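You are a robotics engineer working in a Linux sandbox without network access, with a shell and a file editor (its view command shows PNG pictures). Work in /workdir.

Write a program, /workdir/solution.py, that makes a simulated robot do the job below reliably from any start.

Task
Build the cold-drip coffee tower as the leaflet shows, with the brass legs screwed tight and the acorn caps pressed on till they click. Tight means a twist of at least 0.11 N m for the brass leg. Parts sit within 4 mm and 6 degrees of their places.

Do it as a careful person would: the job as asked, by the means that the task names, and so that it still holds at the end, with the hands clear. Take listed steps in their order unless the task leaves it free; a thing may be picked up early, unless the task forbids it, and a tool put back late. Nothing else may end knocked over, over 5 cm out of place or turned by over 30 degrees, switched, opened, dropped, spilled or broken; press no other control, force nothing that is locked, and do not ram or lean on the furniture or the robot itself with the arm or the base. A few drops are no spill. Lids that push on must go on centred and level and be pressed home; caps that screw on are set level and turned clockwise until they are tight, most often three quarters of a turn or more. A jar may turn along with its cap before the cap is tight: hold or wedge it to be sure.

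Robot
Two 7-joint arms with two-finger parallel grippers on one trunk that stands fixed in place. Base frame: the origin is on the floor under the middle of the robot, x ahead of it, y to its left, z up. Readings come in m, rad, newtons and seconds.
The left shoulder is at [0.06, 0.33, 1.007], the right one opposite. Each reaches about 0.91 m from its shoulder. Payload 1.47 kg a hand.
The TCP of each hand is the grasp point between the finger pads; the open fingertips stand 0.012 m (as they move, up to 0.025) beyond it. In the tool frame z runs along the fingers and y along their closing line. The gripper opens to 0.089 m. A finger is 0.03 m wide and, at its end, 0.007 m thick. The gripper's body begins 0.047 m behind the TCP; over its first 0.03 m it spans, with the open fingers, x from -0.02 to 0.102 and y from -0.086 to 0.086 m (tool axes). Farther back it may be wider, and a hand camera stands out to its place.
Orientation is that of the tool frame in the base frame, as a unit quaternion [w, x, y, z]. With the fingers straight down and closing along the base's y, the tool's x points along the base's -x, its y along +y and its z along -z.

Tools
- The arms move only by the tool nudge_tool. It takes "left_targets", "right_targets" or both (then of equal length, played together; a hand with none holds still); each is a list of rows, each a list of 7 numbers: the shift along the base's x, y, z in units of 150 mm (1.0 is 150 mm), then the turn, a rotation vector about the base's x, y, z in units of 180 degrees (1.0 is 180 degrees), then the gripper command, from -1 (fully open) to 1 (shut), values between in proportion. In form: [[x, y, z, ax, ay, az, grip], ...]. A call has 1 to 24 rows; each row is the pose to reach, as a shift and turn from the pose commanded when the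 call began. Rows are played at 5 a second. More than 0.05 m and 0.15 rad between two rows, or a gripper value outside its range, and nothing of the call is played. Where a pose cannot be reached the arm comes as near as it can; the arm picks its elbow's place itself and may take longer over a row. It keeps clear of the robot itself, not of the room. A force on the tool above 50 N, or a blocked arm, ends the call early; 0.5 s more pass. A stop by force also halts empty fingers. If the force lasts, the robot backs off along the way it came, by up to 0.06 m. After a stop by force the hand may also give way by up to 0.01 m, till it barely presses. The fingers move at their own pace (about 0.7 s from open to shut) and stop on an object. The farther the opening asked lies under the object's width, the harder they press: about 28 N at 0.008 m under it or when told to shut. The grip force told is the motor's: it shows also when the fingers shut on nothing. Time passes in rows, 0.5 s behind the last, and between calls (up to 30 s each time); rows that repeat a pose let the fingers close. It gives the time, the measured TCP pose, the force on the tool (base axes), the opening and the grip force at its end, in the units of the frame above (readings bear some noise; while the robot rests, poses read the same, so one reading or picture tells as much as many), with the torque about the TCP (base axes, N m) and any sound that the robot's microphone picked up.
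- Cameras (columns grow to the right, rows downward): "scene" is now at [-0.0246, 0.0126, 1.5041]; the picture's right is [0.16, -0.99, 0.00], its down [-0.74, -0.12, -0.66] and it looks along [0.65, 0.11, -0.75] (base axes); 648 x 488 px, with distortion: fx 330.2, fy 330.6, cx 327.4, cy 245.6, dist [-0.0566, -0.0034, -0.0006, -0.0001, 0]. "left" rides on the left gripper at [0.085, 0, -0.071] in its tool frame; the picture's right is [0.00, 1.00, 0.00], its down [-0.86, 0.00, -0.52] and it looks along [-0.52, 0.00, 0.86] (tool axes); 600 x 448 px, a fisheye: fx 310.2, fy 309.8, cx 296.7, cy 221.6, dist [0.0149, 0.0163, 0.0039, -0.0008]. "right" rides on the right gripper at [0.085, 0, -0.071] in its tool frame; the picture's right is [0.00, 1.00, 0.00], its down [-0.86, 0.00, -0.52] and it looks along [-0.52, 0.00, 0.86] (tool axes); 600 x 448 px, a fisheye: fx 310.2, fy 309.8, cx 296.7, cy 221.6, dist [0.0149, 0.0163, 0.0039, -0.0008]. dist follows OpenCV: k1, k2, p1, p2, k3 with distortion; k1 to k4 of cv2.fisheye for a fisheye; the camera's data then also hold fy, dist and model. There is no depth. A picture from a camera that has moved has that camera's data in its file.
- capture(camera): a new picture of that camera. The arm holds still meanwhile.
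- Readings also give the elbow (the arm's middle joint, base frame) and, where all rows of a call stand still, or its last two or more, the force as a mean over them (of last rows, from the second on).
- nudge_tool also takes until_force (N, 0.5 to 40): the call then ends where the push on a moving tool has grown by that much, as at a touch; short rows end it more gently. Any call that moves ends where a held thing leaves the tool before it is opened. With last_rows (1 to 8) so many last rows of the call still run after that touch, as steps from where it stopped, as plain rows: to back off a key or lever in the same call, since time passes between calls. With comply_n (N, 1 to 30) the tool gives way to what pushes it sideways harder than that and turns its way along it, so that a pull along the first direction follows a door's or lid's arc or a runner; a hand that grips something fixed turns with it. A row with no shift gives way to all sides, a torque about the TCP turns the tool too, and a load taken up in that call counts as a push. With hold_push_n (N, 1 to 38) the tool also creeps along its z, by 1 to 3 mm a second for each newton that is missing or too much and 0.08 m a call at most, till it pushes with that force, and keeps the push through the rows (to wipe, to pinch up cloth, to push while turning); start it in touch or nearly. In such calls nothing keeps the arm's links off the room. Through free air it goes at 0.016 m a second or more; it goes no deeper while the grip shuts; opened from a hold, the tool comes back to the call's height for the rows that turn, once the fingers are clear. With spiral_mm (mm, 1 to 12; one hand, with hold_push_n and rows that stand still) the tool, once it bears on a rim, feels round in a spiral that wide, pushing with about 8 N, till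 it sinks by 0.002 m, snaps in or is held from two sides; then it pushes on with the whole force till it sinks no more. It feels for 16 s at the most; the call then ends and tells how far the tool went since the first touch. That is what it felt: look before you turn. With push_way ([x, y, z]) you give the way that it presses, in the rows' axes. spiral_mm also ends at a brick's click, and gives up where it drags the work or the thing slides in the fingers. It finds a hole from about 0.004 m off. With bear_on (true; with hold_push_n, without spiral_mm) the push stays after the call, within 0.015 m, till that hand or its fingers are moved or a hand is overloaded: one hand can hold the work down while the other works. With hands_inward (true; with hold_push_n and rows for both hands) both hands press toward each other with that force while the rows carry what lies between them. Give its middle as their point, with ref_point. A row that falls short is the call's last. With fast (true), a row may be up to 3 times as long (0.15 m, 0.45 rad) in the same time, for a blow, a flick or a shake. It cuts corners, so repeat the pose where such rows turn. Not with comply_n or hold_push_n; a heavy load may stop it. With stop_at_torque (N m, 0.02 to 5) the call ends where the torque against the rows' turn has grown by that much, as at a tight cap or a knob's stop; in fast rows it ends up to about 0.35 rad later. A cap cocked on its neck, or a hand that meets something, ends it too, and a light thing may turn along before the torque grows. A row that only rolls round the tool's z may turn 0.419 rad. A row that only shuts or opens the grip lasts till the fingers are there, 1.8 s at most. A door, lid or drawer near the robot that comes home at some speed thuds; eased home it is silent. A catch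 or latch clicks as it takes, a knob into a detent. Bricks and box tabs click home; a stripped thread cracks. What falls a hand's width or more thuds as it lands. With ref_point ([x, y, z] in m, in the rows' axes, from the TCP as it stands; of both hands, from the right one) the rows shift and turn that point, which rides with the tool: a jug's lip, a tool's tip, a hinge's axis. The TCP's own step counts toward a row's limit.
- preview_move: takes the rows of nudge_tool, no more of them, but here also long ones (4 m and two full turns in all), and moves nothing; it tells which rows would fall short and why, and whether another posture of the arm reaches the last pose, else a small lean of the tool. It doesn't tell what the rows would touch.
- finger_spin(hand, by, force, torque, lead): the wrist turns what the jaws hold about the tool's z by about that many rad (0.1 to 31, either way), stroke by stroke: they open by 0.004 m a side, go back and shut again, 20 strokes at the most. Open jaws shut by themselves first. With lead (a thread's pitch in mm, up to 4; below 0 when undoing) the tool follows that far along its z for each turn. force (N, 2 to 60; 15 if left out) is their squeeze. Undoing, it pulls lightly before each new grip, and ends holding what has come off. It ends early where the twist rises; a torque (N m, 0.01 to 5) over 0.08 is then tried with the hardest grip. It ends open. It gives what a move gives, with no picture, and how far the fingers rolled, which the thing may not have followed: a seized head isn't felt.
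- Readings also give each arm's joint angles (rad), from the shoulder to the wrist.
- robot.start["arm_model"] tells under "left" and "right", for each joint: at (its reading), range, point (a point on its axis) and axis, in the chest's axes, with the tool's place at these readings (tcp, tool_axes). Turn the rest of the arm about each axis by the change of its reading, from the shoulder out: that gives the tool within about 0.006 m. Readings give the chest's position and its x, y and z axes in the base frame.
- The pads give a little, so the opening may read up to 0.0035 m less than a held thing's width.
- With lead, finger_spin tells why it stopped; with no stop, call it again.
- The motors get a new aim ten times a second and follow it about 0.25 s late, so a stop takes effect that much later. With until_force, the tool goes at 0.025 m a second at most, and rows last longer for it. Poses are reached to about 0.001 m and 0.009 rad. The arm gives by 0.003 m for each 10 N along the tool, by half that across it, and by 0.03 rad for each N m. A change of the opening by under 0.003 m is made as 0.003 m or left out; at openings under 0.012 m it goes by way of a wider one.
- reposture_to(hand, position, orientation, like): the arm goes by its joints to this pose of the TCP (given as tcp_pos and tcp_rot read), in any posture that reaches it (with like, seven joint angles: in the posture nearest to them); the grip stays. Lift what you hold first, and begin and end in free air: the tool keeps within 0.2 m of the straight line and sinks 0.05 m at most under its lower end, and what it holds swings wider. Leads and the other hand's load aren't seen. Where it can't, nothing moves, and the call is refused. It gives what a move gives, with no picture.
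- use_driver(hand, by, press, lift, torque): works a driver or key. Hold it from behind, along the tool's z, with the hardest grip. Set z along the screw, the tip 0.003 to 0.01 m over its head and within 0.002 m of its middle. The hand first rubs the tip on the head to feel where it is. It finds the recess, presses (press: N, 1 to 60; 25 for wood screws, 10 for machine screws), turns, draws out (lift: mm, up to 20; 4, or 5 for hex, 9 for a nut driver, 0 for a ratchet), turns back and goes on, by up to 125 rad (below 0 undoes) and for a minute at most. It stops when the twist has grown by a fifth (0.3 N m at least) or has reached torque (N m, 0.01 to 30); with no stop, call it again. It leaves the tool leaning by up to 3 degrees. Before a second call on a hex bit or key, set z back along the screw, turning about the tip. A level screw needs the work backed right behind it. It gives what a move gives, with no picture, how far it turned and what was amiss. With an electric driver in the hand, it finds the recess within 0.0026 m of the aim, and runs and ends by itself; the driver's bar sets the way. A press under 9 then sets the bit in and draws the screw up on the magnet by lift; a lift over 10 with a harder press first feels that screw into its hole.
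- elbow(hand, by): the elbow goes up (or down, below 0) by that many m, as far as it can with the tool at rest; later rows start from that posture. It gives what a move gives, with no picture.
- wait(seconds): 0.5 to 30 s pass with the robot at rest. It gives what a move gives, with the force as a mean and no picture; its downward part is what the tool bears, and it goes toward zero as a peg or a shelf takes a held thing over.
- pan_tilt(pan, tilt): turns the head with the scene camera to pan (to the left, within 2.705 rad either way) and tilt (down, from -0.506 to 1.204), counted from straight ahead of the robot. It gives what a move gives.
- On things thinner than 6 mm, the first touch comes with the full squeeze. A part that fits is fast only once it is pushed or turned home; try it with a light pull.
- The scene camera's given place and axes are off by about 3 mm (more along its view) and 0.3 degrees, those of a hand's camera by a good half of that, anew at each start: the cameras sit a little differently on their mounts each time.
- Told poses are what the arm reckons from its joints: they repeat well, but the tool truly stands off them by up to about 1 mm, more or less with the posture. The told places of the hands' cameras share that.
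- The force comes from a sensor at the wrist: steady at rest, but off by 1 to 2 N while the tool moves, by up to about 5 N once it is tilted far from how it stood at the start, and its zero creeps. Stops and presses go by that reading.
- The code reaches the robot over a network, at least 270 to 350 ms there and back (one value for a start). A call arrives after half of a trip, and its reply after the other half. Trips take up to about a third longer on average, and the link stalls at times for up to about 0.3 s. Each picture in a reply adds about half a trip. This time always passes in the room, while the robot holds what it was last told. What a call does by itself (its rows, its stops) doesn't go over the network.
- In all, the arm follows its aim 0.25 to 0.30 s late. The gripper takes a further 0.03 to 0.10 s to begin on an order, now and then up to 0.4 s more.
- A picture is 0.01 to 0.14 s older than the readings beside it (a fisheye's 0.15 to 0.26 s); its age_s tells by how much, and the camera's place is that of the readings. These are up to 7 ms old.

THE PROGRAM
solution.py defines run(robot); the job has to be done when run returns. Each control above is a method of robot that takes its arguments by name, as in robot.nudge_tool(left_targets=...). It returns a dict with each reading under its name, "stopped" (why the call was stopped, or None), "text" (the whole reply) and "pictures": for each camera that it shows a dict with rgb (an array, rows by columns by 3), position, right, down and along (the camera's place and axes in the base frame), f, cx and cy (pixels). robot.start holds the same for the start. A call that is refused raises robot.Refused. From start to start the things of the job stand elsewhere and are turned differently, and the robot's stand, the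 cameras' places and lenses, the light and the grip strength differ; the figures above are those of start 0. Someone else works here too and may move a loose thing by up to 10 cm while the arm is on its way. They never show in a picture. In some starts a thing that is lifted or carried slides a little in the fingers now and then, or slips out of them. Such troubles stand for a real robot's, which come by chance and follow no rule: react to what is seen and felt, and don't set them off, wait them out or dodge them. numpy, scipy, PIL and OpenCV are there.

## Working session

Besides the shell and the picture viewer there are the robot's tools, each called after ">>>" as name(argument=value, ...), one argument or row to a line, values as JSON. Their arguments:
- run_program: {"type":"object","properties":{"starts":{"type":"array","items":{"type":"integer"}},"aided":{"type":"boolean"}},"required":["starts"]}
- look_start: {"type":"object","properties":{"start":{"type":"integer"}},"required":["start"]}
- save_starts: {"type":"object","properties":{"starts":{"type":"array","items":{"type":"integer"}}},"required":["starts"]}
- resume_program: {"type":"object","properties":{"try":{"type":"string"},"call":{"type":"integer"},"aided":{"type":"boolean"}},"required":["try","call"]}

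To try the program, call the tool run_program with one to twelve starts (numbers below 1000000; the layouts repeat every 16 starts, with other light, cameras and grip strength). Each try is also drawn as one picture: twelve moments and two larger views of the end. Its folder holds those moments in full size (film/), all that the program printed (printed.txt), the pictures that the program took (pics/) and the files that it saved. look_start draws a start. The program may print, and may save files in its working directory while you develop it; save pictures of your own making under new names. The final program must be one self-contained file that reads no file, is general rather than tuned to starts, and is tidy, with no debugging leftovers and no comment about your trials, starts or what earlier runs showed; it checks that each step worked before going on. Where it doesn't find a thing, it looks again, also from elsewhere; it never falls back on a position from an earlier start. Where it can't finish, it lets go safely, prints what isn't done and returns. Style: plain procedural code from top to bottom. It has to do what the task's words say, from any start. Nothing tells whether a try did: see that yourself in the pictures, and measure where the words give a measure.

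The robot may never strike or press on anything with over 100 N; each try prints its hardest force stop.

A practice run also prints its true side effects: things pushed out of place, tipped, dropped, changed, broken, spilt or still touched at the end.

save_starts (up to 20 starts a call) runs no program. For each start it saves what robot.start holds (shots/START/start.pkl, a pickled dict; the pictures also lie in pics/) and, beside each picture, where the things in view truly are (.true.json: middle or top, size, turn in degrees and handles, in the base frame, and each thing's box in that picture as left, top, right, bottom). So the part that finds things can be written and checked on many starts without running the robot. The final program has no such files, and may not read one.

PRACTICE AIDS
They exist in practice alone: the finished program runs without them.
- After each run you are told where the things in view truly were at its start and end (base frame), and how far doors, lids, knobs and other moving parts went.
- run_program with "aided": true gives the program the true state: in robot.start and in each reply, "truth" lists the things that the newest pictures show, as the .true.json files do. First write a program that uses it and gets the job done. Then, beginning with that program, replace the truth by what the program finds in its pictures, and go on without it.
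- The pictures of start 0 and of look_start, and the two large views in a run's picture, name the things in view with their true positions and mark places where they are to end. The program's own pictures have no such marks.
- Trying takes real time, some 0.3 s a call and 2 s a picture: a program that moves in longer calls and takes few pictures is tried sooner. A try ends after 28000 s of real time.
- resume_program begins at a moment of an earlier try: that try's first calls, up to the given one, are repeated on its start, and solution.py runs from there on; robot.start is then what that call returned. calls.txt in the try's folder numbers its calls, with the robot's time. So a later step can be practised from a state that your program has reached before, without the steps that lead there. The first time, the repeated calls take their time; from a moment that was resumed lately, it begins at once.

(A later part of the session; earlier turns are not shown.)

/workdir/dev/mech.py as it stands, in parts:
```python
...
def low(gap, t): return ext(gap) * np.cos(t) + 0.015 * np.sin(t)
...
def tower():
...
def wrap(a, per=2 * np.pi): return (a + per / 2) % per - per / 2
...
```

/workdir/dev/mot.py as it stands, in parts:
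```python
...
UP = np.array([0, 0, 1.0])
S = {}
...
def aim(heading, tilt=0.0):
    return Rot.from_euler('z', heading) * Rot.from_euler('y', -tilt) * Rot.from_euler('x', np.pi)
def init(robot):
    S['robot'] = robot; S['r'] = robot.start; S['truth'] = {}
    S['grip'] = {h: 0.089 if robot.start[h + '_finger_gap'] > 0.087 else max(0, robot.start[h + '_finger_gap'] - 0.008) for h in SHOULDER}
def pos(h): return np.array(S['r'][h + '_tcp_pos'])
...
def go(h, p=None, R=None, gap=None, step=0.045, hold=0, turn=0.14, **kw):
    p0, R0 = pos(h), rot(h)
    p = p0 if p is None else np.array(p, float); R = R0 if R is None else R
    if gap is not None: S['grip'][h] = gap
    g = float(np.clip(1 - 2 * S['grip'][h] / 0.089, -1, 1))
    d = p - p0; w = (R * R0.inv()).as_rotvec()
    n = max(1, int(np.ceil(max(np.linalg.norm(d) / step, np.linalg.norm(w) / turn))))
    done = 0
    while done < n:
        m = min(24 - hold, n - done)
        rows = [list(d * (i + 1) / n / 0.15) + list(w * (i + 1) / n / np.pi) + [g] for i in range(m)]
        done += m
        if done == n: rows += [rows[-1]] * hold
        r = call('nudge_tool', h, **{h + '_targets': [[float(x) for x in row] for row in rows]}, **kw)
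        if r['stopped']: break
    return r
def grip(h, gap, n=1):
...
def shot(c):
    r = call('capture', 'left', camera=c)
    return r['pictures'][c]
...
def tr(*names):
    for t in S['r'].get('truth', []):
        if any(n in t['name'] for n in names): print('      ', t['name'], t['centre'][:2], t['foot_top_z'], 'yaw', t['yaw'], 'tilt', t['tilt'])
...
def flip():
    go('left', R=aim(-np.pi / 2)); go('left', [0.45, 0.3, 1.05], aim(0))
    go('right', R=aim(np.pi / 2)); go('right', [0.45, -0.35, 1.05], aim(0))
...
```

>>> run_program(
  starts=[0],
  aided=true,
)

```text
start 0: the program ran to its end; ended at 721 s after 384 calls; force stops 0; side effects: none; picture: runs/008_start0/film.png
truly, at the start (base frame, m): coffee tower base middle [0.63, 0.106, 0.77], turned -114.0 degrees; wide-hole shelf middle [0.526, 0.47, 0.785], turned -100.0 degrees; narrow-hole shelf middle [0.688, 0.442, 0.785], turned -100.0 degrees; black post middle [0.459, -0.145, 0.819], turned -76.0 degrees; black post middle [0.537, -0.125, 0.819], turned -76.0 degrees; black post middle [0.614, -0.106, 0.819], turned -76.0 degrees; black post middle [0.692, -0.086, 0.819], turned -76.0 degrees; cold brew carafe middle [0.508, -0.316, 0.801], turned -76.0 degrees; grounds cup middle [0.617, -0.299, 0.795], turned -76.0 degrees; stem filter middle [0.592, -0.227, 0.802], turned 55.0 degrees; drip tank middle [0.73, -0.257, 0.811], turned -76.0 degrees; drip tank lid middle [0.669, -0.168, 0.777], turned -76.0 degrees; brass leg middle [0.466, 0.343, 0.832], turned -100.0 degrees; brass leg middle [0.544, 0.329, 0.832], turned -100.0 degrees; brass leg middle [0.623, 0.315, 0.832], turned -100.0 degrees; brass leg middle [0.702, 0.302, 0.832], turned -100.0 degrees
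truly, at the end (base frame, m): coffee tower base middle [0.6, 0.082, 0.77], turned -111.0 degrees; wide-hole shelf middle [0.618, 0.083, 0.88], turned -125.0 degrees; narrow-hole shelf middle [0.688, 0.442, 0.785], turned -100.0 degrees; black post middle [0.723, 0.221, 0.764], turned 48.0 degrees; black post middle [0.569, 0.245, 0.764], turned 37.0 degrees; black post middle [0.622, 0.013, 0.964], turned -70.0 degrees; black post middle [0.462, -0.092, 0.764], turned -83.0 degrees; cold brew carafe middle [0.6, 0.082, 0.819], turned -8.0 degrees; grounds cup middle [0.616, 0.087, 0.897], turned -53.0 degrees; stem filter middle [0.616, 0.091, 0.908], turned 81.0 degrees; drip tank middle [0.73, -0.257, 0.811], turned -76.0 degrees; drip tank lid middle [0.669, -0.168, 0.777], turned -76.0 degrees; brass leg middle [0.624, 0.011, 0.851], turned -139.0 degrees; brass leg middle [0.544, 0.329, 0.832], turned -100.0 degrees; brass leg middle [0.623, 0.315, 0.832], turned -100.0 degrees; brass leg middle [0.702, 0.302, 0.832], turned -100.0 degrees
......................................................................................................................................................................................................................................................................................................................................................................................................................................................................................................................................................................................................................................................................................................................................................................................................................................................................................................................................................................................................................................................................................................................................................................................................................................................................................................................................................................................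.............................................................................................................................................................................................................................................................................................................................................................................................................................................................................................................................................................................................................................................................................................................................................................................................................................................................................................................................................................................................................................................................................................................................................................................................................
```

```bash
cd /workdir; cat $(ls -d runs/* | tail -1)/printed.txt | grep -E "stopped|height|finge|tilt|\['|^ {6}" | grep -v -E "0.761, 0.(903|877)" | sed -e 's/ J\[[^]]*\]//' -e 's/the force on the tool changed by as much as was asked.*/TOUCH/' -e 's/stopped in row//' | cut -c1-230
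```

```text
 19   34.5 nudge l p[564.3, 89.9, 795.9] F[-0.1, -0.3, -0.5] T[0.05, -0.01, 0.01] gap79.2 g0.1  8 (left hand): the held thing left the tool | is now the measured one 
       coffee tower base [0.6, 0.082] [0.755, 0.786] yaw -111.0 tilt 0
 40   66.3 nudge l p[623.7, 9.9, 888.7] F[0.2, -0.7, -2.2] T[-0.02, -0.01, -0.02] gap17.6 g28.0  17 (left hand): TOUCH
   height over seat 0.7
 42  127.8 finge l p[623.0, 10.1, 888.6] F[-0.1, 0.0, 0.0] T[0.0, -0.04, -0.01] gap27.6 g0.0  ['fingers rolled: 18.675', 'strokes: 7']
       coffee tower base [0.6, 0.082] [0.755, 0.786] yaw -111.0 tilt 0
       brass leg [0.624, 0.011] [0.78, 0.922] yaw -135.0 tilt 0
       coffee tower base [0.6, 0.082] [0.755, 0.786] yaw -111.0 tilt 0
 52  144.3 nudge l p[612.6, 53.6, 1039.9] F[-0.1, -0.1, -0.1] T[0.01, -0.03, 0.0] gap39.6 g0.1  ['left hand out of reach, approached as far as the arm can: row 3 (row 3: joint 7 at its end (1 is at the shoulder); short by 0.008 m 
 53  145.4 nudge l p[612.4, 53.2, 1039.8] F[-0.1, 0.0, -0.1] T[-0.01, -0.02, 0.0] gap39.6 g0.1  ['left hand out of reach, approached as far as the arm can: row 1 (row 1: joint 7 at its end (1 is at the shoulder); short by 0.018 m 
 55  146.9 nudge l p[611.7, 55.5, 1038.4] F[0.0, 0.0, -0.2] T[0.01, -0.02, -0.01] gap39.6 g0.1  ['left hand out of reach, approached as far as the arm can: row 1 (row 1: joint 7 at its end (1 is at the shoulder); short by 0.017 m 
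 56  147.9 nudge l p[611.4, 57.2, 1036.3] F[-0.1, 0.0, -0.1] T[0.02, -0.03, 0.0] gap39.6 g0.0  ['left hand out of reach, approached as far as the arm can: row 1 (row 1: joint 7 at its end (1 is at the shoulder); short by 0.017 m a
 61  157.5 nudge l p[560.5, 263.4, 937.7] F[-0.1, -0.1, 0.2] T[0.01, 0.0, -0.01] gap0.0 g22.2  ['left hand out of reach, approached as far as the arm can: row 2 (row 2: joint 7 at its end (1 is at the shoulder); short by 0.004 m a
 63  159.0 nudge l p[559.3, 267.6, 941.8] F[-0.2, -0.2, -0.2] T[0.02, -0.04, 0.0] gap0.0 g22.9  ['left hand out of reach, approached as far as the arm can: row 1 (row 1: joint 7 at its end (1 is at the shoulder); short by 0.035 m 
 64  160.0 nudge l p[559.3, 267.6, 941.8] F[-0.2, -0.1, -0.1] T[0.01, -0.04, 0.0] gap0.0 g22.4  ['left hand out of reach, approached as far as the arm can: row 1 (row 1: joint 7 at its end (1 is at the shoulder); short by 0.011 m 
 65  161.0 nudge l p[559.3, 267.6, 941.7] F[-0.2, -0.1, -0.3] T[0.02, -0.03, 0.0] gap0.0 g22.7  ['left hand out of reach, approached as far as the arm can: row 1 (row 1: joint 7 at its end (1 is at the shoulder); short by 0.01 m a
 66  162.1 nudge l p[559.3, 267.6, 941.7] F[-0.2, -0.2, -0.2] T[0.03, -0.04, 0.0] gap0.0 g22.6  ['left hand out of reach, approached as far as the arm can: row 1 (row 1: joint 7 at its end (1 is at the shoulder); short by 0.01 m a
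 68  163.8 nudge l p[559.5, 267.9, 940.5] F[-0.1, 0.1, -0.3] T[-0.01, -0.03, 0.0] gap0.0 g22.7  ['left hand out of reach, approached as far as the arm can: row 2 (row 2: joint 7 at its end (1 is at the shoulder); short by 0.004 m 
 69  165.0 nudge l p[559.3, 268.7, 939.5] F[-0.3, -0.1, -0.3] T[0.02, -0.05, -0.01] gap0.0 g22.7  ['left hand out of reach, approached as far as the arm can: row 2 (row 2: joint 7 at its end (1 is at the shoulder); short by 0.004 
 70  166.2 nudge l p[558.1, 268.6, 938.7] F[0.0, 0.1, -0.1] T[0.0, -0.01, 0.0] gap0.0 g23.2  ['left hand out of reach, approached as far as the arm can: row 2 (row 2: joint 7 at its end (1 is at the shoulder); short by 0.004 m and
 71  167.4 nudge l p[558.1, 268.7, 937.5] F[-0.1, 0.1, -0.3] T[0.0, -0.03, -0.01] gap0.0 g22.6  ['left hand out of reach, approached as far as the arm can: row 2 (row 2: joint 7 at its end (1 is at the shoulder); short by 0.004 m 
   height over seat 49.6
       coffee tower base [0.6, 0.082] [0.755, 0.786] yaw -111.0 tilt 0
       wide-hole shelf [0.526, 0.47] [0.779, 0.791] yaw -100.0 tilt 0
       narrow-hole shelf [0.688, 0.442] [0.779, 0.791] yaw -100.0 tilt 0
       cold brew carafe [0.508, -0.316] [0.761, 0.841] yaw -76.0 tilt 0
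       grounds cup [0.617, -0.299] [0.761, 0.829] yaw -76.0 tilt 0
       stem filter [0.592, -0.227] [0.761, 0.843] yaw 55.0 tilt 0
       drip tank [0.73, -0.257] [0.761, 0.861] yaw -76.0 tilt 0
       drip tank lid [0.669, -0.168] [0.761, 0.794] yaw -76.0 tilt 0
       brass leg [0.624, 0.011] [0.78, 0.922] yaw -135.0 tilt 0
 74  182.2 nudge l p[558.2, 269.9, 915.7] F[-0.2, 0.0, -0.1] T[0.0, -0.03, 0.0] gap0.0 g22.4  ['left hand out of reach, approached as far as the arm can: row 3 (row 3: joint 7 at its end (1 is at the shoulder); short by 0.0 m and 
   height over seat 29.9
   height over seat -3.9
 78  191.5 finge l p[558.0, 267.3, 884.1] F[-0.3, -0.1, -0.2] T[0.02, -0.03, 0.01] gap0.0 g22.6 the jaws are shut, and hold nothing ['fingers rolled: 0.0', 'strokes: 0']
       coffee tower base [0.6, 0.082] [0.755, 0.786] yaw -111.0 tilt 0
 82  197.5 nudge l p[557.1, 267.2, 883.1] F[-0.2, 0.0, -0.3] T[0.02, -0.03, 0.0] gap0.0 g23.0  ['left hand out of reach, approached as far as the arm can: row 5 (row 5: joint 7 at its end (1 is at the shoulder); short by 0.0 m and
 84  201.0 nudge l p[556.4, 269.1, 881.9] F[-0.3, -0.2, -0.2] T[0.04, -0.04, 0.0] gap0.0 g22.9  ['left hand out of reach, approached as far as the arm can: row 5 (row 5: joint 7 at its end (1 is at the shoulder); short by 0.002 m 
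       brass leg [0.624, 0.011] [0.78, 0.922] yaw -135.0 tilt 0
       coffee tower base [0.6, 0.082] [0.755, 0.786] yaw -111.0 tilt 0
 90  208.8 nudge l p[556.2, 268.8, 1039.9] F[-0.2, -0.2, -0.6] T[0.02, -0.04, 0.0] gap40.0 g0.0  ['left hand out of reach, approached as far as the arm can: row 1 (row 1: joint 7 at its end (1 is at the shoulder); short by 0.004 m
 91  209.9 nudge l p[556.2, 269.0, 1040.1] F[-0.4, -0.1, -0.4] T[0.02, -0.06, 0.01] gap40.0 g0.1  ['left hand out of reach, approached as far as the arm can: row 1 (row 1: joint 7 at its end (1 is at the shoulder); short by 0.007 
 93  211.4 nudge l p[556.2, 269.0, 1040.0] F[-0.3, -0.1, -0.4] T[0.02, -0.05, 0.0] gap40.0 g0.1  ['left hand out of reach, approached as far as the arm can: row 1 (row 1: joint 7 at its end (1 is at the shoulder); short by 0.011 m
 94  212.4 nudge l p[556.2, 269.0, 1040.0] F[-0.4, -0.1, -0.4] T[0.02, -0.06, 0.0] gap40.0 g0.2  ['left hand out of reach, approached as far as the arm can: row 1 (row 1: joint 7 at its end (1 is at the shoulder); short by 0.011 m
 98  216.6 nudge l p[557.1, 269.4, 1037.9] F[-0.2, -0.5, -0.1] T[0.08, -0.04, 0.01] gap0.0 g22.8  ['left hand out of reach, approached as far as the arm can: row 1 (row 1: joint 7 at its end (1 is at the shoulder); short by 0.008 
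100  218.1 nudge l p[557.0, 269.4, 1037.8] F[-0.3, -0.2, -0.1] T[0.04, -0.05, 0.0] gap0.0 g22.6  ['left hand out of reach, approached as far as the arm can: row 1 (row 1: joint 7 at its end (1 is at the shoulder); short by 0.04 m 
101  219.1 nudge l p[557.0, 269.4, 1037.8] F[-0.3, -0.1, -0.1] T[0.03, -0.05, 0.01] gap0.0 g22.4  ['left hand out of reach, approached as far as the arm can: row 1 (row 1: joint 7 at its end (1 is at the shoulder); short by 0.011 
102  220.1 nudge l p[557.0, 269.4, 1037.8] F[-0.2, -0.2, 0.0] T[0.03, -0.04, 0.01] gap0.0 g22.9  ['left hand out of reach, approached as far as the arm can: row 1 (row 1: joint 7 at its end (1 is at the shoulder); short by 0.012 m
103  221.2 nudge l p[557.0, 269.4, 1037.8] F[-0.3, -0.3, -0.1] T[0.04, -0.05, 0.01] gap0.0 g22.3  ['left hand out of reach, approached as far as the arm can: row 1 (row 1: joint 7 at its end (1 is at the shoulder); short by 0.012 
105  223.0 nudge l p[556.2, 268.2, 1037.1] F[-0.3, -0.2, -0.3] T[0.03, -0.05, 0.0] gap0.0 g22.7  ['left hand out of reach, approached as far as the arm can: row 3 (row 3: joint 7 at its end (1 is at the shoulder); short by 0.004 m
106  224.3 nudge l p[556.2, 268.4, 1037.1] F[-0.2, -0.3, -0.2] T[0.05, -0.02, 0.0] gap0.0 g22.7  ['left hand out of reach, approached as far as the arm can: row 2 (row 2: joint 7 at its end (1 is at the shoulder); short by 0.004 m
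107  225.5 nudge l p[555.3, 267.8, 1035.9] F[-0.3, -0.3, -0.3] T[0.04, -0.04, 0.01] gap0.0 g22.6  ['left hand out of reach, approached as far as the arm can: row 2 (row 2: joint 7 at its end (1 is at the shoulder); short by 0.004 
108  226.8 nudge l p[555.6, 267.6, 1035.5] F[-0.4, -0.3, -0.3] T[0.05, -0.06, 0.01] gap0.0 g22.5  ['left hand out of reach, approached as far as the arm can: row 2 (row 2: joint 7 at its end (1 is at the shoulder); short by 0.004 
109  228.0 nudge l p[555.4, 267.4, 1035.5] F[-0.4, -0.1, -0.2] T[0.02, -0.06, 0.01] gap0.0 g22.7  ['left hand out of reach, approached as far as the arm can: row 2 (row 2: joint 7 at its end (1 is at the shoulder); short by 0.004 
110  229.2 nudge l p[555.4, 267.4, 1035.5] F[-0.5, -0.2, -0.2] T[0.03, -0.08, 0.01] gap0.0 g22.7  ['left hand out of reach, approached as far as the arm can: row 2 (row 2: joint 7 at its end (1 is at the shoulder); short by 0.004 
   height over seat 147.5
       coffee tower base [0.6, 0.082] [0.755, 0.786] yaw -111.0 tilt 0
       wide-hole shelf [0.526, 0.47] [0.779, 0.791] yaw -100.0 tilt 0
       narrow-hole shelf [0.688, 0.442] [0.779, 0.791] yaw -100.0 tilt 0
       cold brew carafe [0.508, -0.316] [0.761, 0.841] yaw -76.0 tilt 0
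       grounds cup [0.617, -0.299] [0.761, 0.829] yaw -76.0 tilt 0
       stem filter [0.592, -0.227] [0.761, 0.843] yaw 55.0 tilt 0
       drip tank [0.73, -0.257] [0.761, 0.861] yaw -76.0 tilt 0
       drip tank lid [0.669, -0.168] [0.761, 0.794] yaw -76.0 tilt 0
       brass leg [0.624, 0.011] [0.78, 0.922] yaw -135.0 tilt 0
   height over seat 67.5
   height over seat -3.2
118  258.1 finge l p[553.5, 269.2, 884.8] F[-0.3, -0.4, -0.1] T[0.05, -0.05, 0.01] gap0.0 g22.7 the jaws are shut, and hold nothing ['fingers rolled: 0.0', 'strokes: 0']
       coffee tower base [0.6, 0.082] [0.755, 0.786] yaw -111.0 tilt 0
122  263.3 nudge l p[552.5, 269.3, 883.6] F[-0.5, -0.3, -0.1] T[0.05, -0.06, 0.0] gap0.0 g22.4  ['left hand out of reach, approached as far as the arm can: row 6 (row 6: joint 7 at its end (1 is at the shoulder); short by 0.001 m 
       brass leg [0.624, 0.011] [0.78, 0.922] yaw -135.0 tilt 0
       coffee tower base [0.6, 0.082] [0.755, 0.786] yaw -111.0 tilt 0
128  271.2 nudge l p[553.0, 269.3, 1039.9] F[-0.3, -0.5, 0.0] T[0.08, -0.06, 0.01] gap40.0 g0.1  ['left hand out of reach, approached as far as the arm can: row 1 (row 1: joint 7 at its end (1 is at the shoulder); short by 0.008 m
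129  272.4 nudge l p[553.0, 269.5, 1040.1] F[-0.5, -0.4, 0.1] T[0.06, -0.07, 0.0] gap40.0 g0.0  ['left hand out of reach, approached as far as the arm can: row 1 (row 1: joint 7 at its end (1 is at the shoulder); short by 0.01 m a
131  273.9 nudge l p[553.0, 269.5, 1040.0] F[-0.3, -0.3, 0.2] T[0.05, -0.04, 0.01] gap40.0 g0.0  ['left hand out of reach, approached as far as the arm can: row 1 (row 1: joint 7 at its end (1 is at the shoulder); short by 0.014 m
132  275.0 nudge l p[553.0, 269.5, 1040.0] F[-0.4, -0.3, 0.1] T[0.05, -0.06, 0.0] gap40.0 g0.0  ['left hand out of reach, approached as far as the arm can: row 1 (row 1: joint 7 at its end (1 is at the shoulder); short by 0.014 m 
136  279.1 nudge l p[555.3, 270.3, 1036.7] F[-0.2, -0.5, 0.1] T[0.07, -0.03, 0.0] gap0.0 g22.8  ['left hand out of reach, approached as far as the arm can: row 1 (row 1: joint 7 at its end (1 is at the shoulder); short by 0.006 m 
138  280.7 nudge l p[556.3, 271.3, 1035.9] F[-0.4, -0.5, 0.1] T[0.07, -0.06, 0.0] gap0.0 g22.3  ['left hand out of reach, approached as far as the arm can: row 1 (row 1: joint 7 at its end (1 is at the shoulder); short by 0.037 m 
139  281.7 nudge l p[556.3, 271.4, 1035.9] F[-0.4, -0.4, 0.1] T[0.07, -0.06, 0.0] gap0.0 g22.2  ['left hand out of reach, approached as far as the arm can: row 1 (row 1: joint 7 at its end (1 is at the shoulder); short by 0.007 m 
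140  282.8 nudge l p[556.3, 271.4, 1035.9] F[-0.5, -0.5, 0.1] T[0.07, -0.08, 0.0] gap0.0 g22.5  ['left hand out of reach, approached as far as the arm can: row 1 (row 1: joint 7 at its end (1 is at the shoulder); short by 0.01 m a
141  283.8 nudge l p[556.3, 271.4, 1035.9] F[-0.4, -0.4, 0.0] T[0.06, -0.07, 0.0] gap0.0 g23.0  ['left hand out of reach, approached as far as the arm can: row 1 (row 1: joint 7 at its end (1 is at the shoulder); short by 0.01 m a
143  285.7 nudge l p[555.0, 271.0, 1034.3] F[-0.2, -0.4, 0.2] T[0.06, -0.02, 0.01] gap0.0 g22.5  ['left hand out of reach, approached as far as the arm can: row 3 (row 3: joint 7 at its end (1 is at the shoulder); short by 0.004 m
144  287.1 nudge l p[551.9, 271.1, 1031.9] F[-0.2, -0.4, 0.1] T[0.06, -0.04, 0.01] gap0.0 g22.1  ['left hand out of reach, approached as far as the arm can: row 3 (row 3: joint 7 at its end (1 is at the shoulder); short by 0.004 m
145  288.4 nudge l p[551.9, 270.9, 1031.9] F[-0.2, -0.4, 0.1] T[0.05, -0.03, 0.0] gap0.0 g22.8  ['left hand out of reach, approached as far as the arm can: row 2 (row 2: joint 7 at its end (1 is at the shoulder); short by 0.003 m 
146  289.6 nudge l p[550.9, 271.0, 1031.0] F[-0.4, -0.3, 0.2] T[0.04, -0.06, 0.01] gap0.0 g22.9  ['left hand out of reach, approached as far as the arm can: row 2 (row 2: joint 7 at its end (1 is at the shoulder); short by 0.003 m
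147  290.8 nudge l p[550.9, 270.9, 1030.8] F[-0.3, -0.4, 0.1] T[0.05, -0.04, 0.0] gap0.0 g22.1  ['left hand out of reach, approached as far as the arm can: row 2 (row 2: joint 7 at its end (1 is at the shoulder); short by 0.003 m 
   height over seat 164.8
       brass leg [0.624, 0.011] [0.78, 0.922] yaw -135.0 tilt 0
   height over seat 84.9
   height over seat -1.7
156  322.0 nudge l p[548.1, 269.8, 870.6] F[-0.5, -0.4, 0.3] T[0.06, -0.08, 0.0] gap40.0 g0.0  ['left hand out of reach, approached as far as the arm can: row 1 (row 1: joint 7 at its end (1 is at the shoulder); short by 0.009 m a
       brass leg [0.624, 0.011] [0.78, 0.922] yaw -135.0 tilt 0
159  324.9 nudge l p[547.8, 269.7, 1000.7] F[0.1, -0.7, -0.4] T[0.09, 0.01, 0.01] gap40.0 g0.2  ['left hand out of reach, approached as far as the arm can: row 1 (row 1: joint 7 at its end (1 is at the shoulder); short by 0.003 m 
160  325.9 nudge l p[548.0, 270.3, 1001.0] F[-0.3, -0.4, -0.2] T[0.06, -0.05, 0.01] gap40.0 g0.0  ['left hand out of reach, approached as far as the arm can: row 1 (row 1: joint 7 at its end (1 is at the shoulder); short by 0.005 
162  327.4 nudge l p[548.0, 270.3, 1001.0] F[-0.4, -0.5, -0.1] T[0.07, -0.05, 0.01] gap40.0 g0.0  ['left hand out of reach, approached as far as the arm can: row 1 (row 1: joint 7 at its end (1 is at the shoulder); short by 0.009 
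163  328.5 nudge l p[548.0, 270.3, 1001.0] F[-0.3, -0.5, 0.1] T[0.07, -0.05, 0.01] gap40.0 g0.1  ['left hand out of reach, approached as far as the arm can: row 1 (row 1: joint 7 at its end (1 is at the shoulder); short by 0.009 m
167  332.8 nudge l p[547.3, 276.3, 990.9] F[-0.4, -0.4, 0.1] T[0.06, -0.05, 0.01] gap0.0 g22.4  ['left hand out of reach, approached as far as the arm can: row 2 (row 2: joint 7 at its end (1 is at the shoulder); short by 0.007 m 
169  334.3 nudge l p[546.6, 278.9, 992.3] F[-0.4, -0.4, 0.2] T[0.06, -0.07, 0.0] gap0.0 g23.0  ['left hand out of reach, approached as far as the arm can: row 1 (row 1: joint 7 at its end (1 is at the shoulder); short by 0.033 m a
170  335.4 nudge l p[546.5, 278.7, 992.2] F[-0.6, -0.5, 0.2] T[0.06, -0.08, -0.01] gap0.0 g22.5  ['left hand out of reach, approached as far as the arm can: row 1 (row 1: joint 7 at its end (1 is at the shoulder); short by 0.007 m
171  336.4 nudge l p[546.5, 278.7, 992.2] F[-0.5, -0.4, 0.3] T[0.06, -0.07, -0.01] gap0.0 g22.3  ['left hand out of reach, approached as far as the arm can: row 1 (row 1: joint 7 at its end (1 is at the shoulder); short by 0.008 m
172  337.5 nudge l p[546.5, 278.7, 992.2] F[-0.6, -0.4, 0.3] T[0.06, -0.09, -0.01] gap0.0 g22.6  ['left hand out of reach, approached as far as the arm can: row 1 (row 1: joint 7 at its end (1 is at the shoulder); short by 0.008 m
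174  339.2 nudge l p[546.6, 279.0, 991.2] F[-0.5, -0.4, 0.3] T[0.06, -0.07, -0.01] gap0.0 g22.7  ['left hand out of reach, approached as far as the arm can: row 2 (row 2: joint 7 at its end (1 is at the shoulder); short by 0.004 m
175  340.4 nudge l p[545.8, 278.9, 990.4] F[-0.4, -0.3, 0.3] T[0.03, -0.06, -0.01] gap0.0 g22.5  ['left hand out of reach, approached as far as the arm can: row 2 (row 2: joint 7 at its end (1 is at the shoulder); short by 0.004 m
176  341.6 nudge l p[545.9, 278.8, 989.4] F[-0.4, -0.5, 0.3] T[0.06, -0.06, 0.0] gap0.0 g22.6  ['left hand out of reach, approached as far as the arm can: row 2 (row 2: joint 7 at its end (1 is at the shoulder); short by 0.004 m a
177  342.9 nudge l p[545.9, 280.0, 988.1] F[-0.4, -0.5, 0.2] T[0.07, -0.05, 0.0] gap0.0 g22.3  ['left hand out of reach, approached as far as the arm can: row 2 (row 2: joint 7 at its end (1 is at the shoulder); short by 0.004 m a
   height over seat 100.2
       coffee tower base [0.6, 0.082] [0.755, 0.786] yaw -111.0 tilt 0
       wide-hole shelf [0.526, 0.47] [0.779, 0.791] yaw -100.0 tilt 0
       narrow-hole shelf [0.688, 0.442] [0.779, 0.791] yaw -100.0 tilt 0
       cold brew carafe [0.508, -0.316] [0.761, 0.841] yaw -76.0 tilt 0
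       grounds cup [0.617, -0.299] [0.761, 0.829] yaw -76.0 tilt 0
       stem filter [0.592, -0.227] [0.761, 0.843] yaw 55.0 tilt 0
       drip tank [0.73, -0.257] [0.761, 0.861] yaw -76.0 tilt 0
       drip tank lid [0.669, -0.168] [0.761, 0.794] yaw -76.0 tilt 0
       brass leg [0.624, 0.011] [0.78, 0.922] yaw -135.0 tilt 0
180  357.6 nudge l p[545.5, 280.5, 962.1] F[-0.4, -0.6, 0.3] T[0.1, -0.06, 0.0] gap0.0 g23.0  ['left hand out of reach, approached as far as the arm can: row 3 (row 3: joint 7 at its end (1 is at the shoulder); short by 0.0 m and 
   height over seat 75.5
182  364.5 nudge l p[543.7, 279.5, 936.2] F[-0.5, -0.6, 0.2] T[0.1, -0.07, 0.0] gap0.0 g22.4  ['left hand out of reach, approached as far as the arm can: row 15 (row 15: joint 7 at its end (1 is at the shoulder); short by 0.003 m 
   height over seat 16.3
185  371.4 finge l p[542.6, 278.7, 904.3] F[-0.2, -0.6, 0.1] T[0.09, -0.03, 0.0] gap0.0 g22.7 the jaws are shut, and hold nothing ['fingers rolled: 0.0', 'strokes: 0']
       coffee tower base [0.6, 0.082] [0.755, 0.786] yaw -111.0 tilt 0
189  376.3 nudge l p[542.7, 278.6, 904.3] F[-0.5, -0.5, 0.3] T[0.08, -0.07, -0.01] gap0.0 g22.8  ['left hand out of reach, approached as far as the arm can: row 5 (row 5: joint 7 at its end (1 is at the shoulder); short by 0.0 m a
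       brass leg [0.624, 0.011] [0.78, 0.922] yaw -135.0 tilt 0
       coffee tower base [0.6, 0.082] [0.755, 0.786] yaw -111.0 tilt 0
195  383.9 nudge l p[540.9, 280.4, 1039.9] F[0.0, -1.1, -0.1] T[0.17, 0.01, 0.0] gap40.0 g0.0  ['left hand out of reach, approached as far as the arm can: row 1 (row 1: joint 7 at its end (1 is at the shoulder); short by 0.011 m a
tilt 0.14
212  409.3 nudge r p[599.9, 82.3, 862.4] F[0.4, -0.7, 0.5] T[0.01, 0.07, 0.01] gap50.4 g27.5  13 (right hand): TOUCH
   height over seat 0.6
       cold brew carafe [0.6, 0.082] [0.779, 0.859] yaw -8.0 tilt 0
235  447.0 nudge l p[560.3, 98.2, 945.8] F[-0.5, 0.0, -0.8] T[0.07, -0.02, 0.01] gap38.8 g27.9  7 (left hand): TOUCH
   height over seat 33.1
       wide-hole shelf [0.602, 0.081] [0.921, 0.934] yaw -111.0 tilt 1
238  455.3 nudge l p[557.4, 99.1, 895.7] F[-0.4, -0.4, 1.0] T[-0.01, 0.0, 0.03] gap38.8 g28.3  3 (left hand): it sank and bears again, or is held from two sides | is now the measured one ['the left tool went since the first touch:
   height over seat -17.7
       wide-hole shelf [0.601, 0.081] [0.857, 0.909] yaw -112.0 tilt 12
cup tilt 0.16
   height over seat -3.7
       grounds cup [0.6, 0.083] [0.859, 0.943] yaw -40.0 tilt 12
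filter tilt 0.24
283  532.7 nudge r p[600.6, 82.3, 1037.4] F[0.1, -0.3, 0.1] T[0.03, 0.05, 0.01] gap13.6 g27.9  18 (right hand): TOUCH
   height over seat 52.6
       stem filter [0.6, 0.083] [0.938, 1.021] yaw 81.0 tilt 1
286  555.1 nudge r p[603.5, 77.8, 969.1] F[-0.1, -0.2, 0.5] T[0.01, 0.03, 0.0] gap13.2 g27.8  3 (right hand): it sank and bears again, or is held from two sides | is now the measured one ['the right tool went since the first touch
   height over seat -15.7
       stem filter [0.611, 0.09] [0.864, 0.955] yaw 71.0 tilt 13
post tilt 0.58
   height over seat -3.8
312  596.1 nudge r p[665.1, 118.9, 1040.7] F[0.2, 0.0, -0.5] T[0.01, 0.01, -0.01] gap40.5 g0.0  ['heard: thud']
       black post [0.709, 0.205] [0.753, 0.775] yaw 48.0 tilt 90
post tilt 0.42
   height over seat -4.6
       black post [0.723, 0.221] [0.752, 0.776] yaw 48.0 tilt 90
       black post [0.569, 0.245] [0.752, 0.776] yaw 37.0 tilt 90
post tilt 0.26
351  656.5 nudge r p[624.3, 11.2, 999.6] F[-0.3, -0.3, 0.4] T[0.05, 0.0, 0.0] gap17.6 g27.6  16 (right hand): TOUCH
   height over seat 6.7
       black post [0.723, 0.221] [0.752, 0.776] yaw 48.0 tilt 90
       black post [0.569, 0.245] [0.752, 0.776] yaw 37.0 tilt 90
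       black post [0.625, 0.011] [0.907, 1.023] yaw -67.0 tilt 0
354  675.8 nudge r p[622.3, 8.5, 996.2] F[2.6, 3.6, 7.4] T[0.25, -0.11, -0.01] gap17.6 g28.0  ['the right tool went since the first touch: [-0.002, -0.0027, -0.0034]']
   height over seat 3.2
356  679.0 nudge r p[621.9, 9.2, 998.6] F[-0.3, -0.1, 3.3] T[-0.01, 0.07, -0.02] gap17.6 g27.8  4 (right hand): TOUCH
   height over seat 5.6
       black post [0.723, 0.221] [0.752, 0.776] yaw 48.0 tilt 90
       black post [0.569, 0.245] [0.752, 0.776] yaw 37.0 tilt 90
       black post [0.622, 0.013] [0.906, 1.023] yaw -70.0 tilt 4
post tilt 0.08
362  687.1 nudge r p[657.2, -40.4, 1130.3] F[0.0, 0.0, -0.3] T[0.0, 0.01, -0.02] gap40.5 g0.1  ['right hand out of reach, approached as far as the arm can: row 2 (row 2: the arm is stretched; short by 0.019 m and 0.052 rad)']
372  700.6 nudge r p[691.8, -86.6, 1055.3] F[-0.5, -0.1, -0.3] T[-0.01, -0.04, -0.02] gap18.1 g27.7  ['right hand out of reach, approached as far as the arm can: row 5 (row 5: the arm is stretched; short by 0.035 m and 0.0 rad)']
   height over seat -4.3
379  713.7 nudge r p[534.1, 44.5, 986.9] F[0.3, 0.3, 0.0] T[-0.06, 0.07, -0.02] gap39.6 g0.1  ['heard: thud']
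       black post [0.723, 0.221] [0.752, 0.776] yaw 48.0 tilt 90
       black post [0.569, 0.245] [0.752, 0.776] yaw 37.0 tilt 90
       black post [0.622, 0.013] [0.906, 1.023] yaw -70.0 tilt 4
       black post [0.462, -0.092] [0.751, 0.777] yaw -83.0 tilt 90
       coffee tower base [0.6, 0.082] [0.755, 0.786] yaw -111.0 tilt 0
       wide-hole shelf [0.618, 0.083] [0.849, 0.91] yaw -125.0 tilt 14
       narrow-hole shelf [0.688, 0.442] [0.779, 0.791] yaw -100.0 tilt 0
       black post [0.723, 0.221] [0.752, 0.776] yaw 48.0 tilt 90
       black post [0.569, 0.245] [0.752, 0.776] yaw 37.0 tilt 90
       black post [0.622, 0.013] [0.906, 1.023] yaw -70.0 tilt 4
       black post [0.462, -0.092] [0.751, 0.777] yaw -83.0 tilt 90
       cold brew carafe [0.6, 0.082] [0.779, 0.859] yaw -8.0 tilt 0
       grounds cup [0.616, 0.087] [0.854, 0.941] yaw -53.0 tilt 14
       stem filter [0.616, 0.091] [0.863, 0.953] yaw 81.0 tilt 14
       drip tank [0.73, -0.257] [0.761, 0.861] yaw -76.0 tilt 0
       drip tank lid [0.669, -0.168] [0.761, 0.794] yaw -76.0 tilt 0
       brass leg [0.624, 0.011] [0.78, 0.922] yaw -139.0 tilt 0
```

```bash
cd /workdir; grep -E "^ *(1[4-9]|20|4[2-9]|5[0-2]) " runs/008_start0/printed.txt | cut -c1-170; ls runs/008_start0/pics | grep png | head -14 | tr '\n' ' '; python3 -c "
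import cv2,glob,numpy as np
fs=sorted(glob.glob('runs/008_start0/pics/*_left.png'))[3:6]
ims=[cv2.imread(f) for f in fs]
cv2.imwrite('v/a.png',np.hstack(ims))
"
```

```text
 15   27.6 nudge l p[629.8, 105.6, 794.4] F[-0.3, -0.1, -0.5] T[0.03, -0.04, 0.01] gap88.8 g0.1 J[0.3, 0.7, 0.0, 1.6, -0.0, 0.9, 0.0]  
 16   29.6 nudge l p[629.3, 105.1, 794.7] F[-0.5, 0.2, 2.1] T[-0.09, 0.06, -0.16] gap82.0 g16.7 J[0.3, 0.7, 0.0, 1.6, -0.0, 0.9, 0.0]  
 17   31.0 nudge l p[629.3, 105.1, 794.6] F[-0.6, -0.2, 2.4] T[0.17, -0.1, -0.04] gap82.0 g17.6 J[0.3, 0.7, 0.0, 1.6, -0.0, 0.9, 0.0]  
 19   34.5 nudge l p[564.3, 89.9, 795.9] F[-0.1, -0.3, -0.5] T[0.05, -0.01, 0.01] gap79.2 g0.1 J[0.4, 0.5, 0.1, 1.9, -0.0, 0.8, 0.1] stopped in row 8 (left hand): the hel
 20   35.8 nudge l p[565.4, 90.6, 795.9] F[0.6, 1.3, -0.1] T[0.01, -0.02, 0.01] gap88.8 g0.1 J[0.4, 0.5, 0.0, 1.9, -0.0, 0.8, 0.1]  
 42  127.8 finge l p[623.0, 10.1, 888.6] F[-0.1, 0.0, 0.0] T[0.0, -0.04, -0.01] gap27.6 g0.0 J[0.1, 0.8, 0.6, 1.3, -0.5, 1.2, -2.7]  ['fingers rolled: 18.675', 'strokes: 
 44  129.5 nudge l p[623.0, 10.1, 888.7] F[-0.1, -0.1, 0.0] T[0.0, -0.04, 0.0] gap17.6 g27.7 J[0.1, 0.8, 0.6, 1.3, -0.5, 1.2, -2.7]  
 45  131.2 nudge l p[623.0, 10.1, 888.7] F[-0.1, -0.2, -0.1] T[0.01, -0.02, 0.01] gap17.6 g28.2 J[0.1, 0.8, 0.6, 1.3, -0.5, 1.2, -2.7]  
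 46  136.0 nudge l p[623.0, 10.2, 888.6] F[0.0, 0.3, -0.2] T[0.01, -0.02, 0.01] gap17.6 g27.9 J[0.1, 0.8, 0.7, 1.3, -0.5, 1.2, -2.9]  
 47  137.6 nudge l p[623.0, 10.2, 888.6] F[0.0, 0.2, -0.1] T[-0.01, -0.01, 0.01] gap17.6 g28.1 J[0.1, 0.8, 0.7, 1.3, -0.5, 1.2, -2.9]  
 48  138.8 nudge l p[623.0, 10.2, 888.6] F[0.1, 0.1, -0.2] T[0.0, 0.01, 0.0] gap39.6 g0.0 J[0.1, 0.8, 0.7, 1.3, -0.5, 1.2, -2.9]  
 49  140.7 nudge l p[622.4, 10.1, 938.3] F[0.1, 0.1, -0.2] T[-0.02, 0.01, 0.0] gap39.6 g0.0 J[0.1, 0.8, 0.7, 1.2, -0.5, 1.4, -2.9]  
 51  142.6 nudge l p[623.0, 10.4, 1039.2] F[0.1, -0.1, -0.6] T[0.03, 0.0, 0.01] gap39.6 g0.1 J[0.2, 0.8, 0.7, 0.8, -0.5, 1.7, -3.0]  
 52  144.3 nudge l p[612.6, 53.6, 1039.9] F[-0.1, -0.1, -0.1] T[0.01, -0.03, 0.0] gap39.6 g0.1 J[-0.1, 1.3, 2.0, 1.0, -1.5, 2.1, -3.1]  ['left hand out of reach, approach
000_left.png 000_right.png 000_scene.png 009_scene.png 011_left.png 014_left.png 017_left.png 022_left.png 027_left.png 031_scene.png 034_left.png 037_left.png 042_left.png 048_left.png 
```

View /workdir/v/a.png

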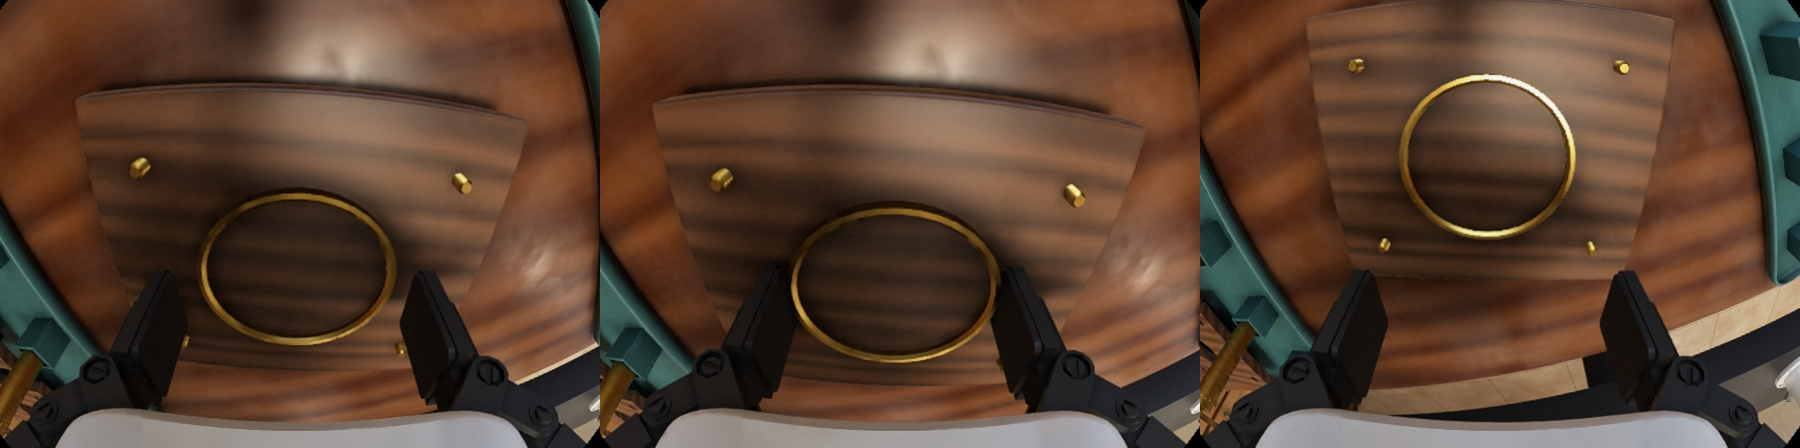

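```bash
cd /workdir; python3 - <<'E'
s=open('dev/mot.py').read()
s=s.replace("""        if r['stopped']: break
""","""        if 'out of reach' in r['text']: raise RuntimeError('reach')
        if r['stopped']: break
""")
s=s.replace("""    d = p - p0; w = (R * R0.inv()).as_rotvec()
""","""    d = p - p0; w = (R * R0.inv()).as_rotvec()
    j7 = S['r'][h + '_joint angles'][6]; roll = w @ R0.apply(UP) * (-1 if h == 'left' else 1)
    if abs(j7 + roll) > 3.0 and np.linalg.norm(w) > 1.5: w = w * (1 - 2 * np.pi / np.linalg.norm(w))
""")
open('dev/mot.py','w').write(s)
E
cat dev/geo.py dev/mot.py dev/mech.py > solution.py; cat >> solution.py <<'E'
def run(robot):
    init(robot); flip(); h='left'
    c,yaw,_=tower()
    n=wrap(yaw,np.pi/2); u=np.array([np.cos(n),np.sin(n)]); R=aim(n,0.3)
    half=0.075 if abs(wrap(yaw-n,np.pi))>1 else 0.085
    p=c+u*(half+0.025)
    go(h,[*p,0.95],R,gap=0.07); go(h,[*p,0.760+low(0.07,0.3)],R,hold=2)
    for i in range(9):
        go(h,pos(h)-[*(u*0.012),0],step=0.003,until_force=25); shot(h); tr('base')
    go(h,pos(h)+[*(u*0.01),0.1])
E
```

```text
(no output)
```

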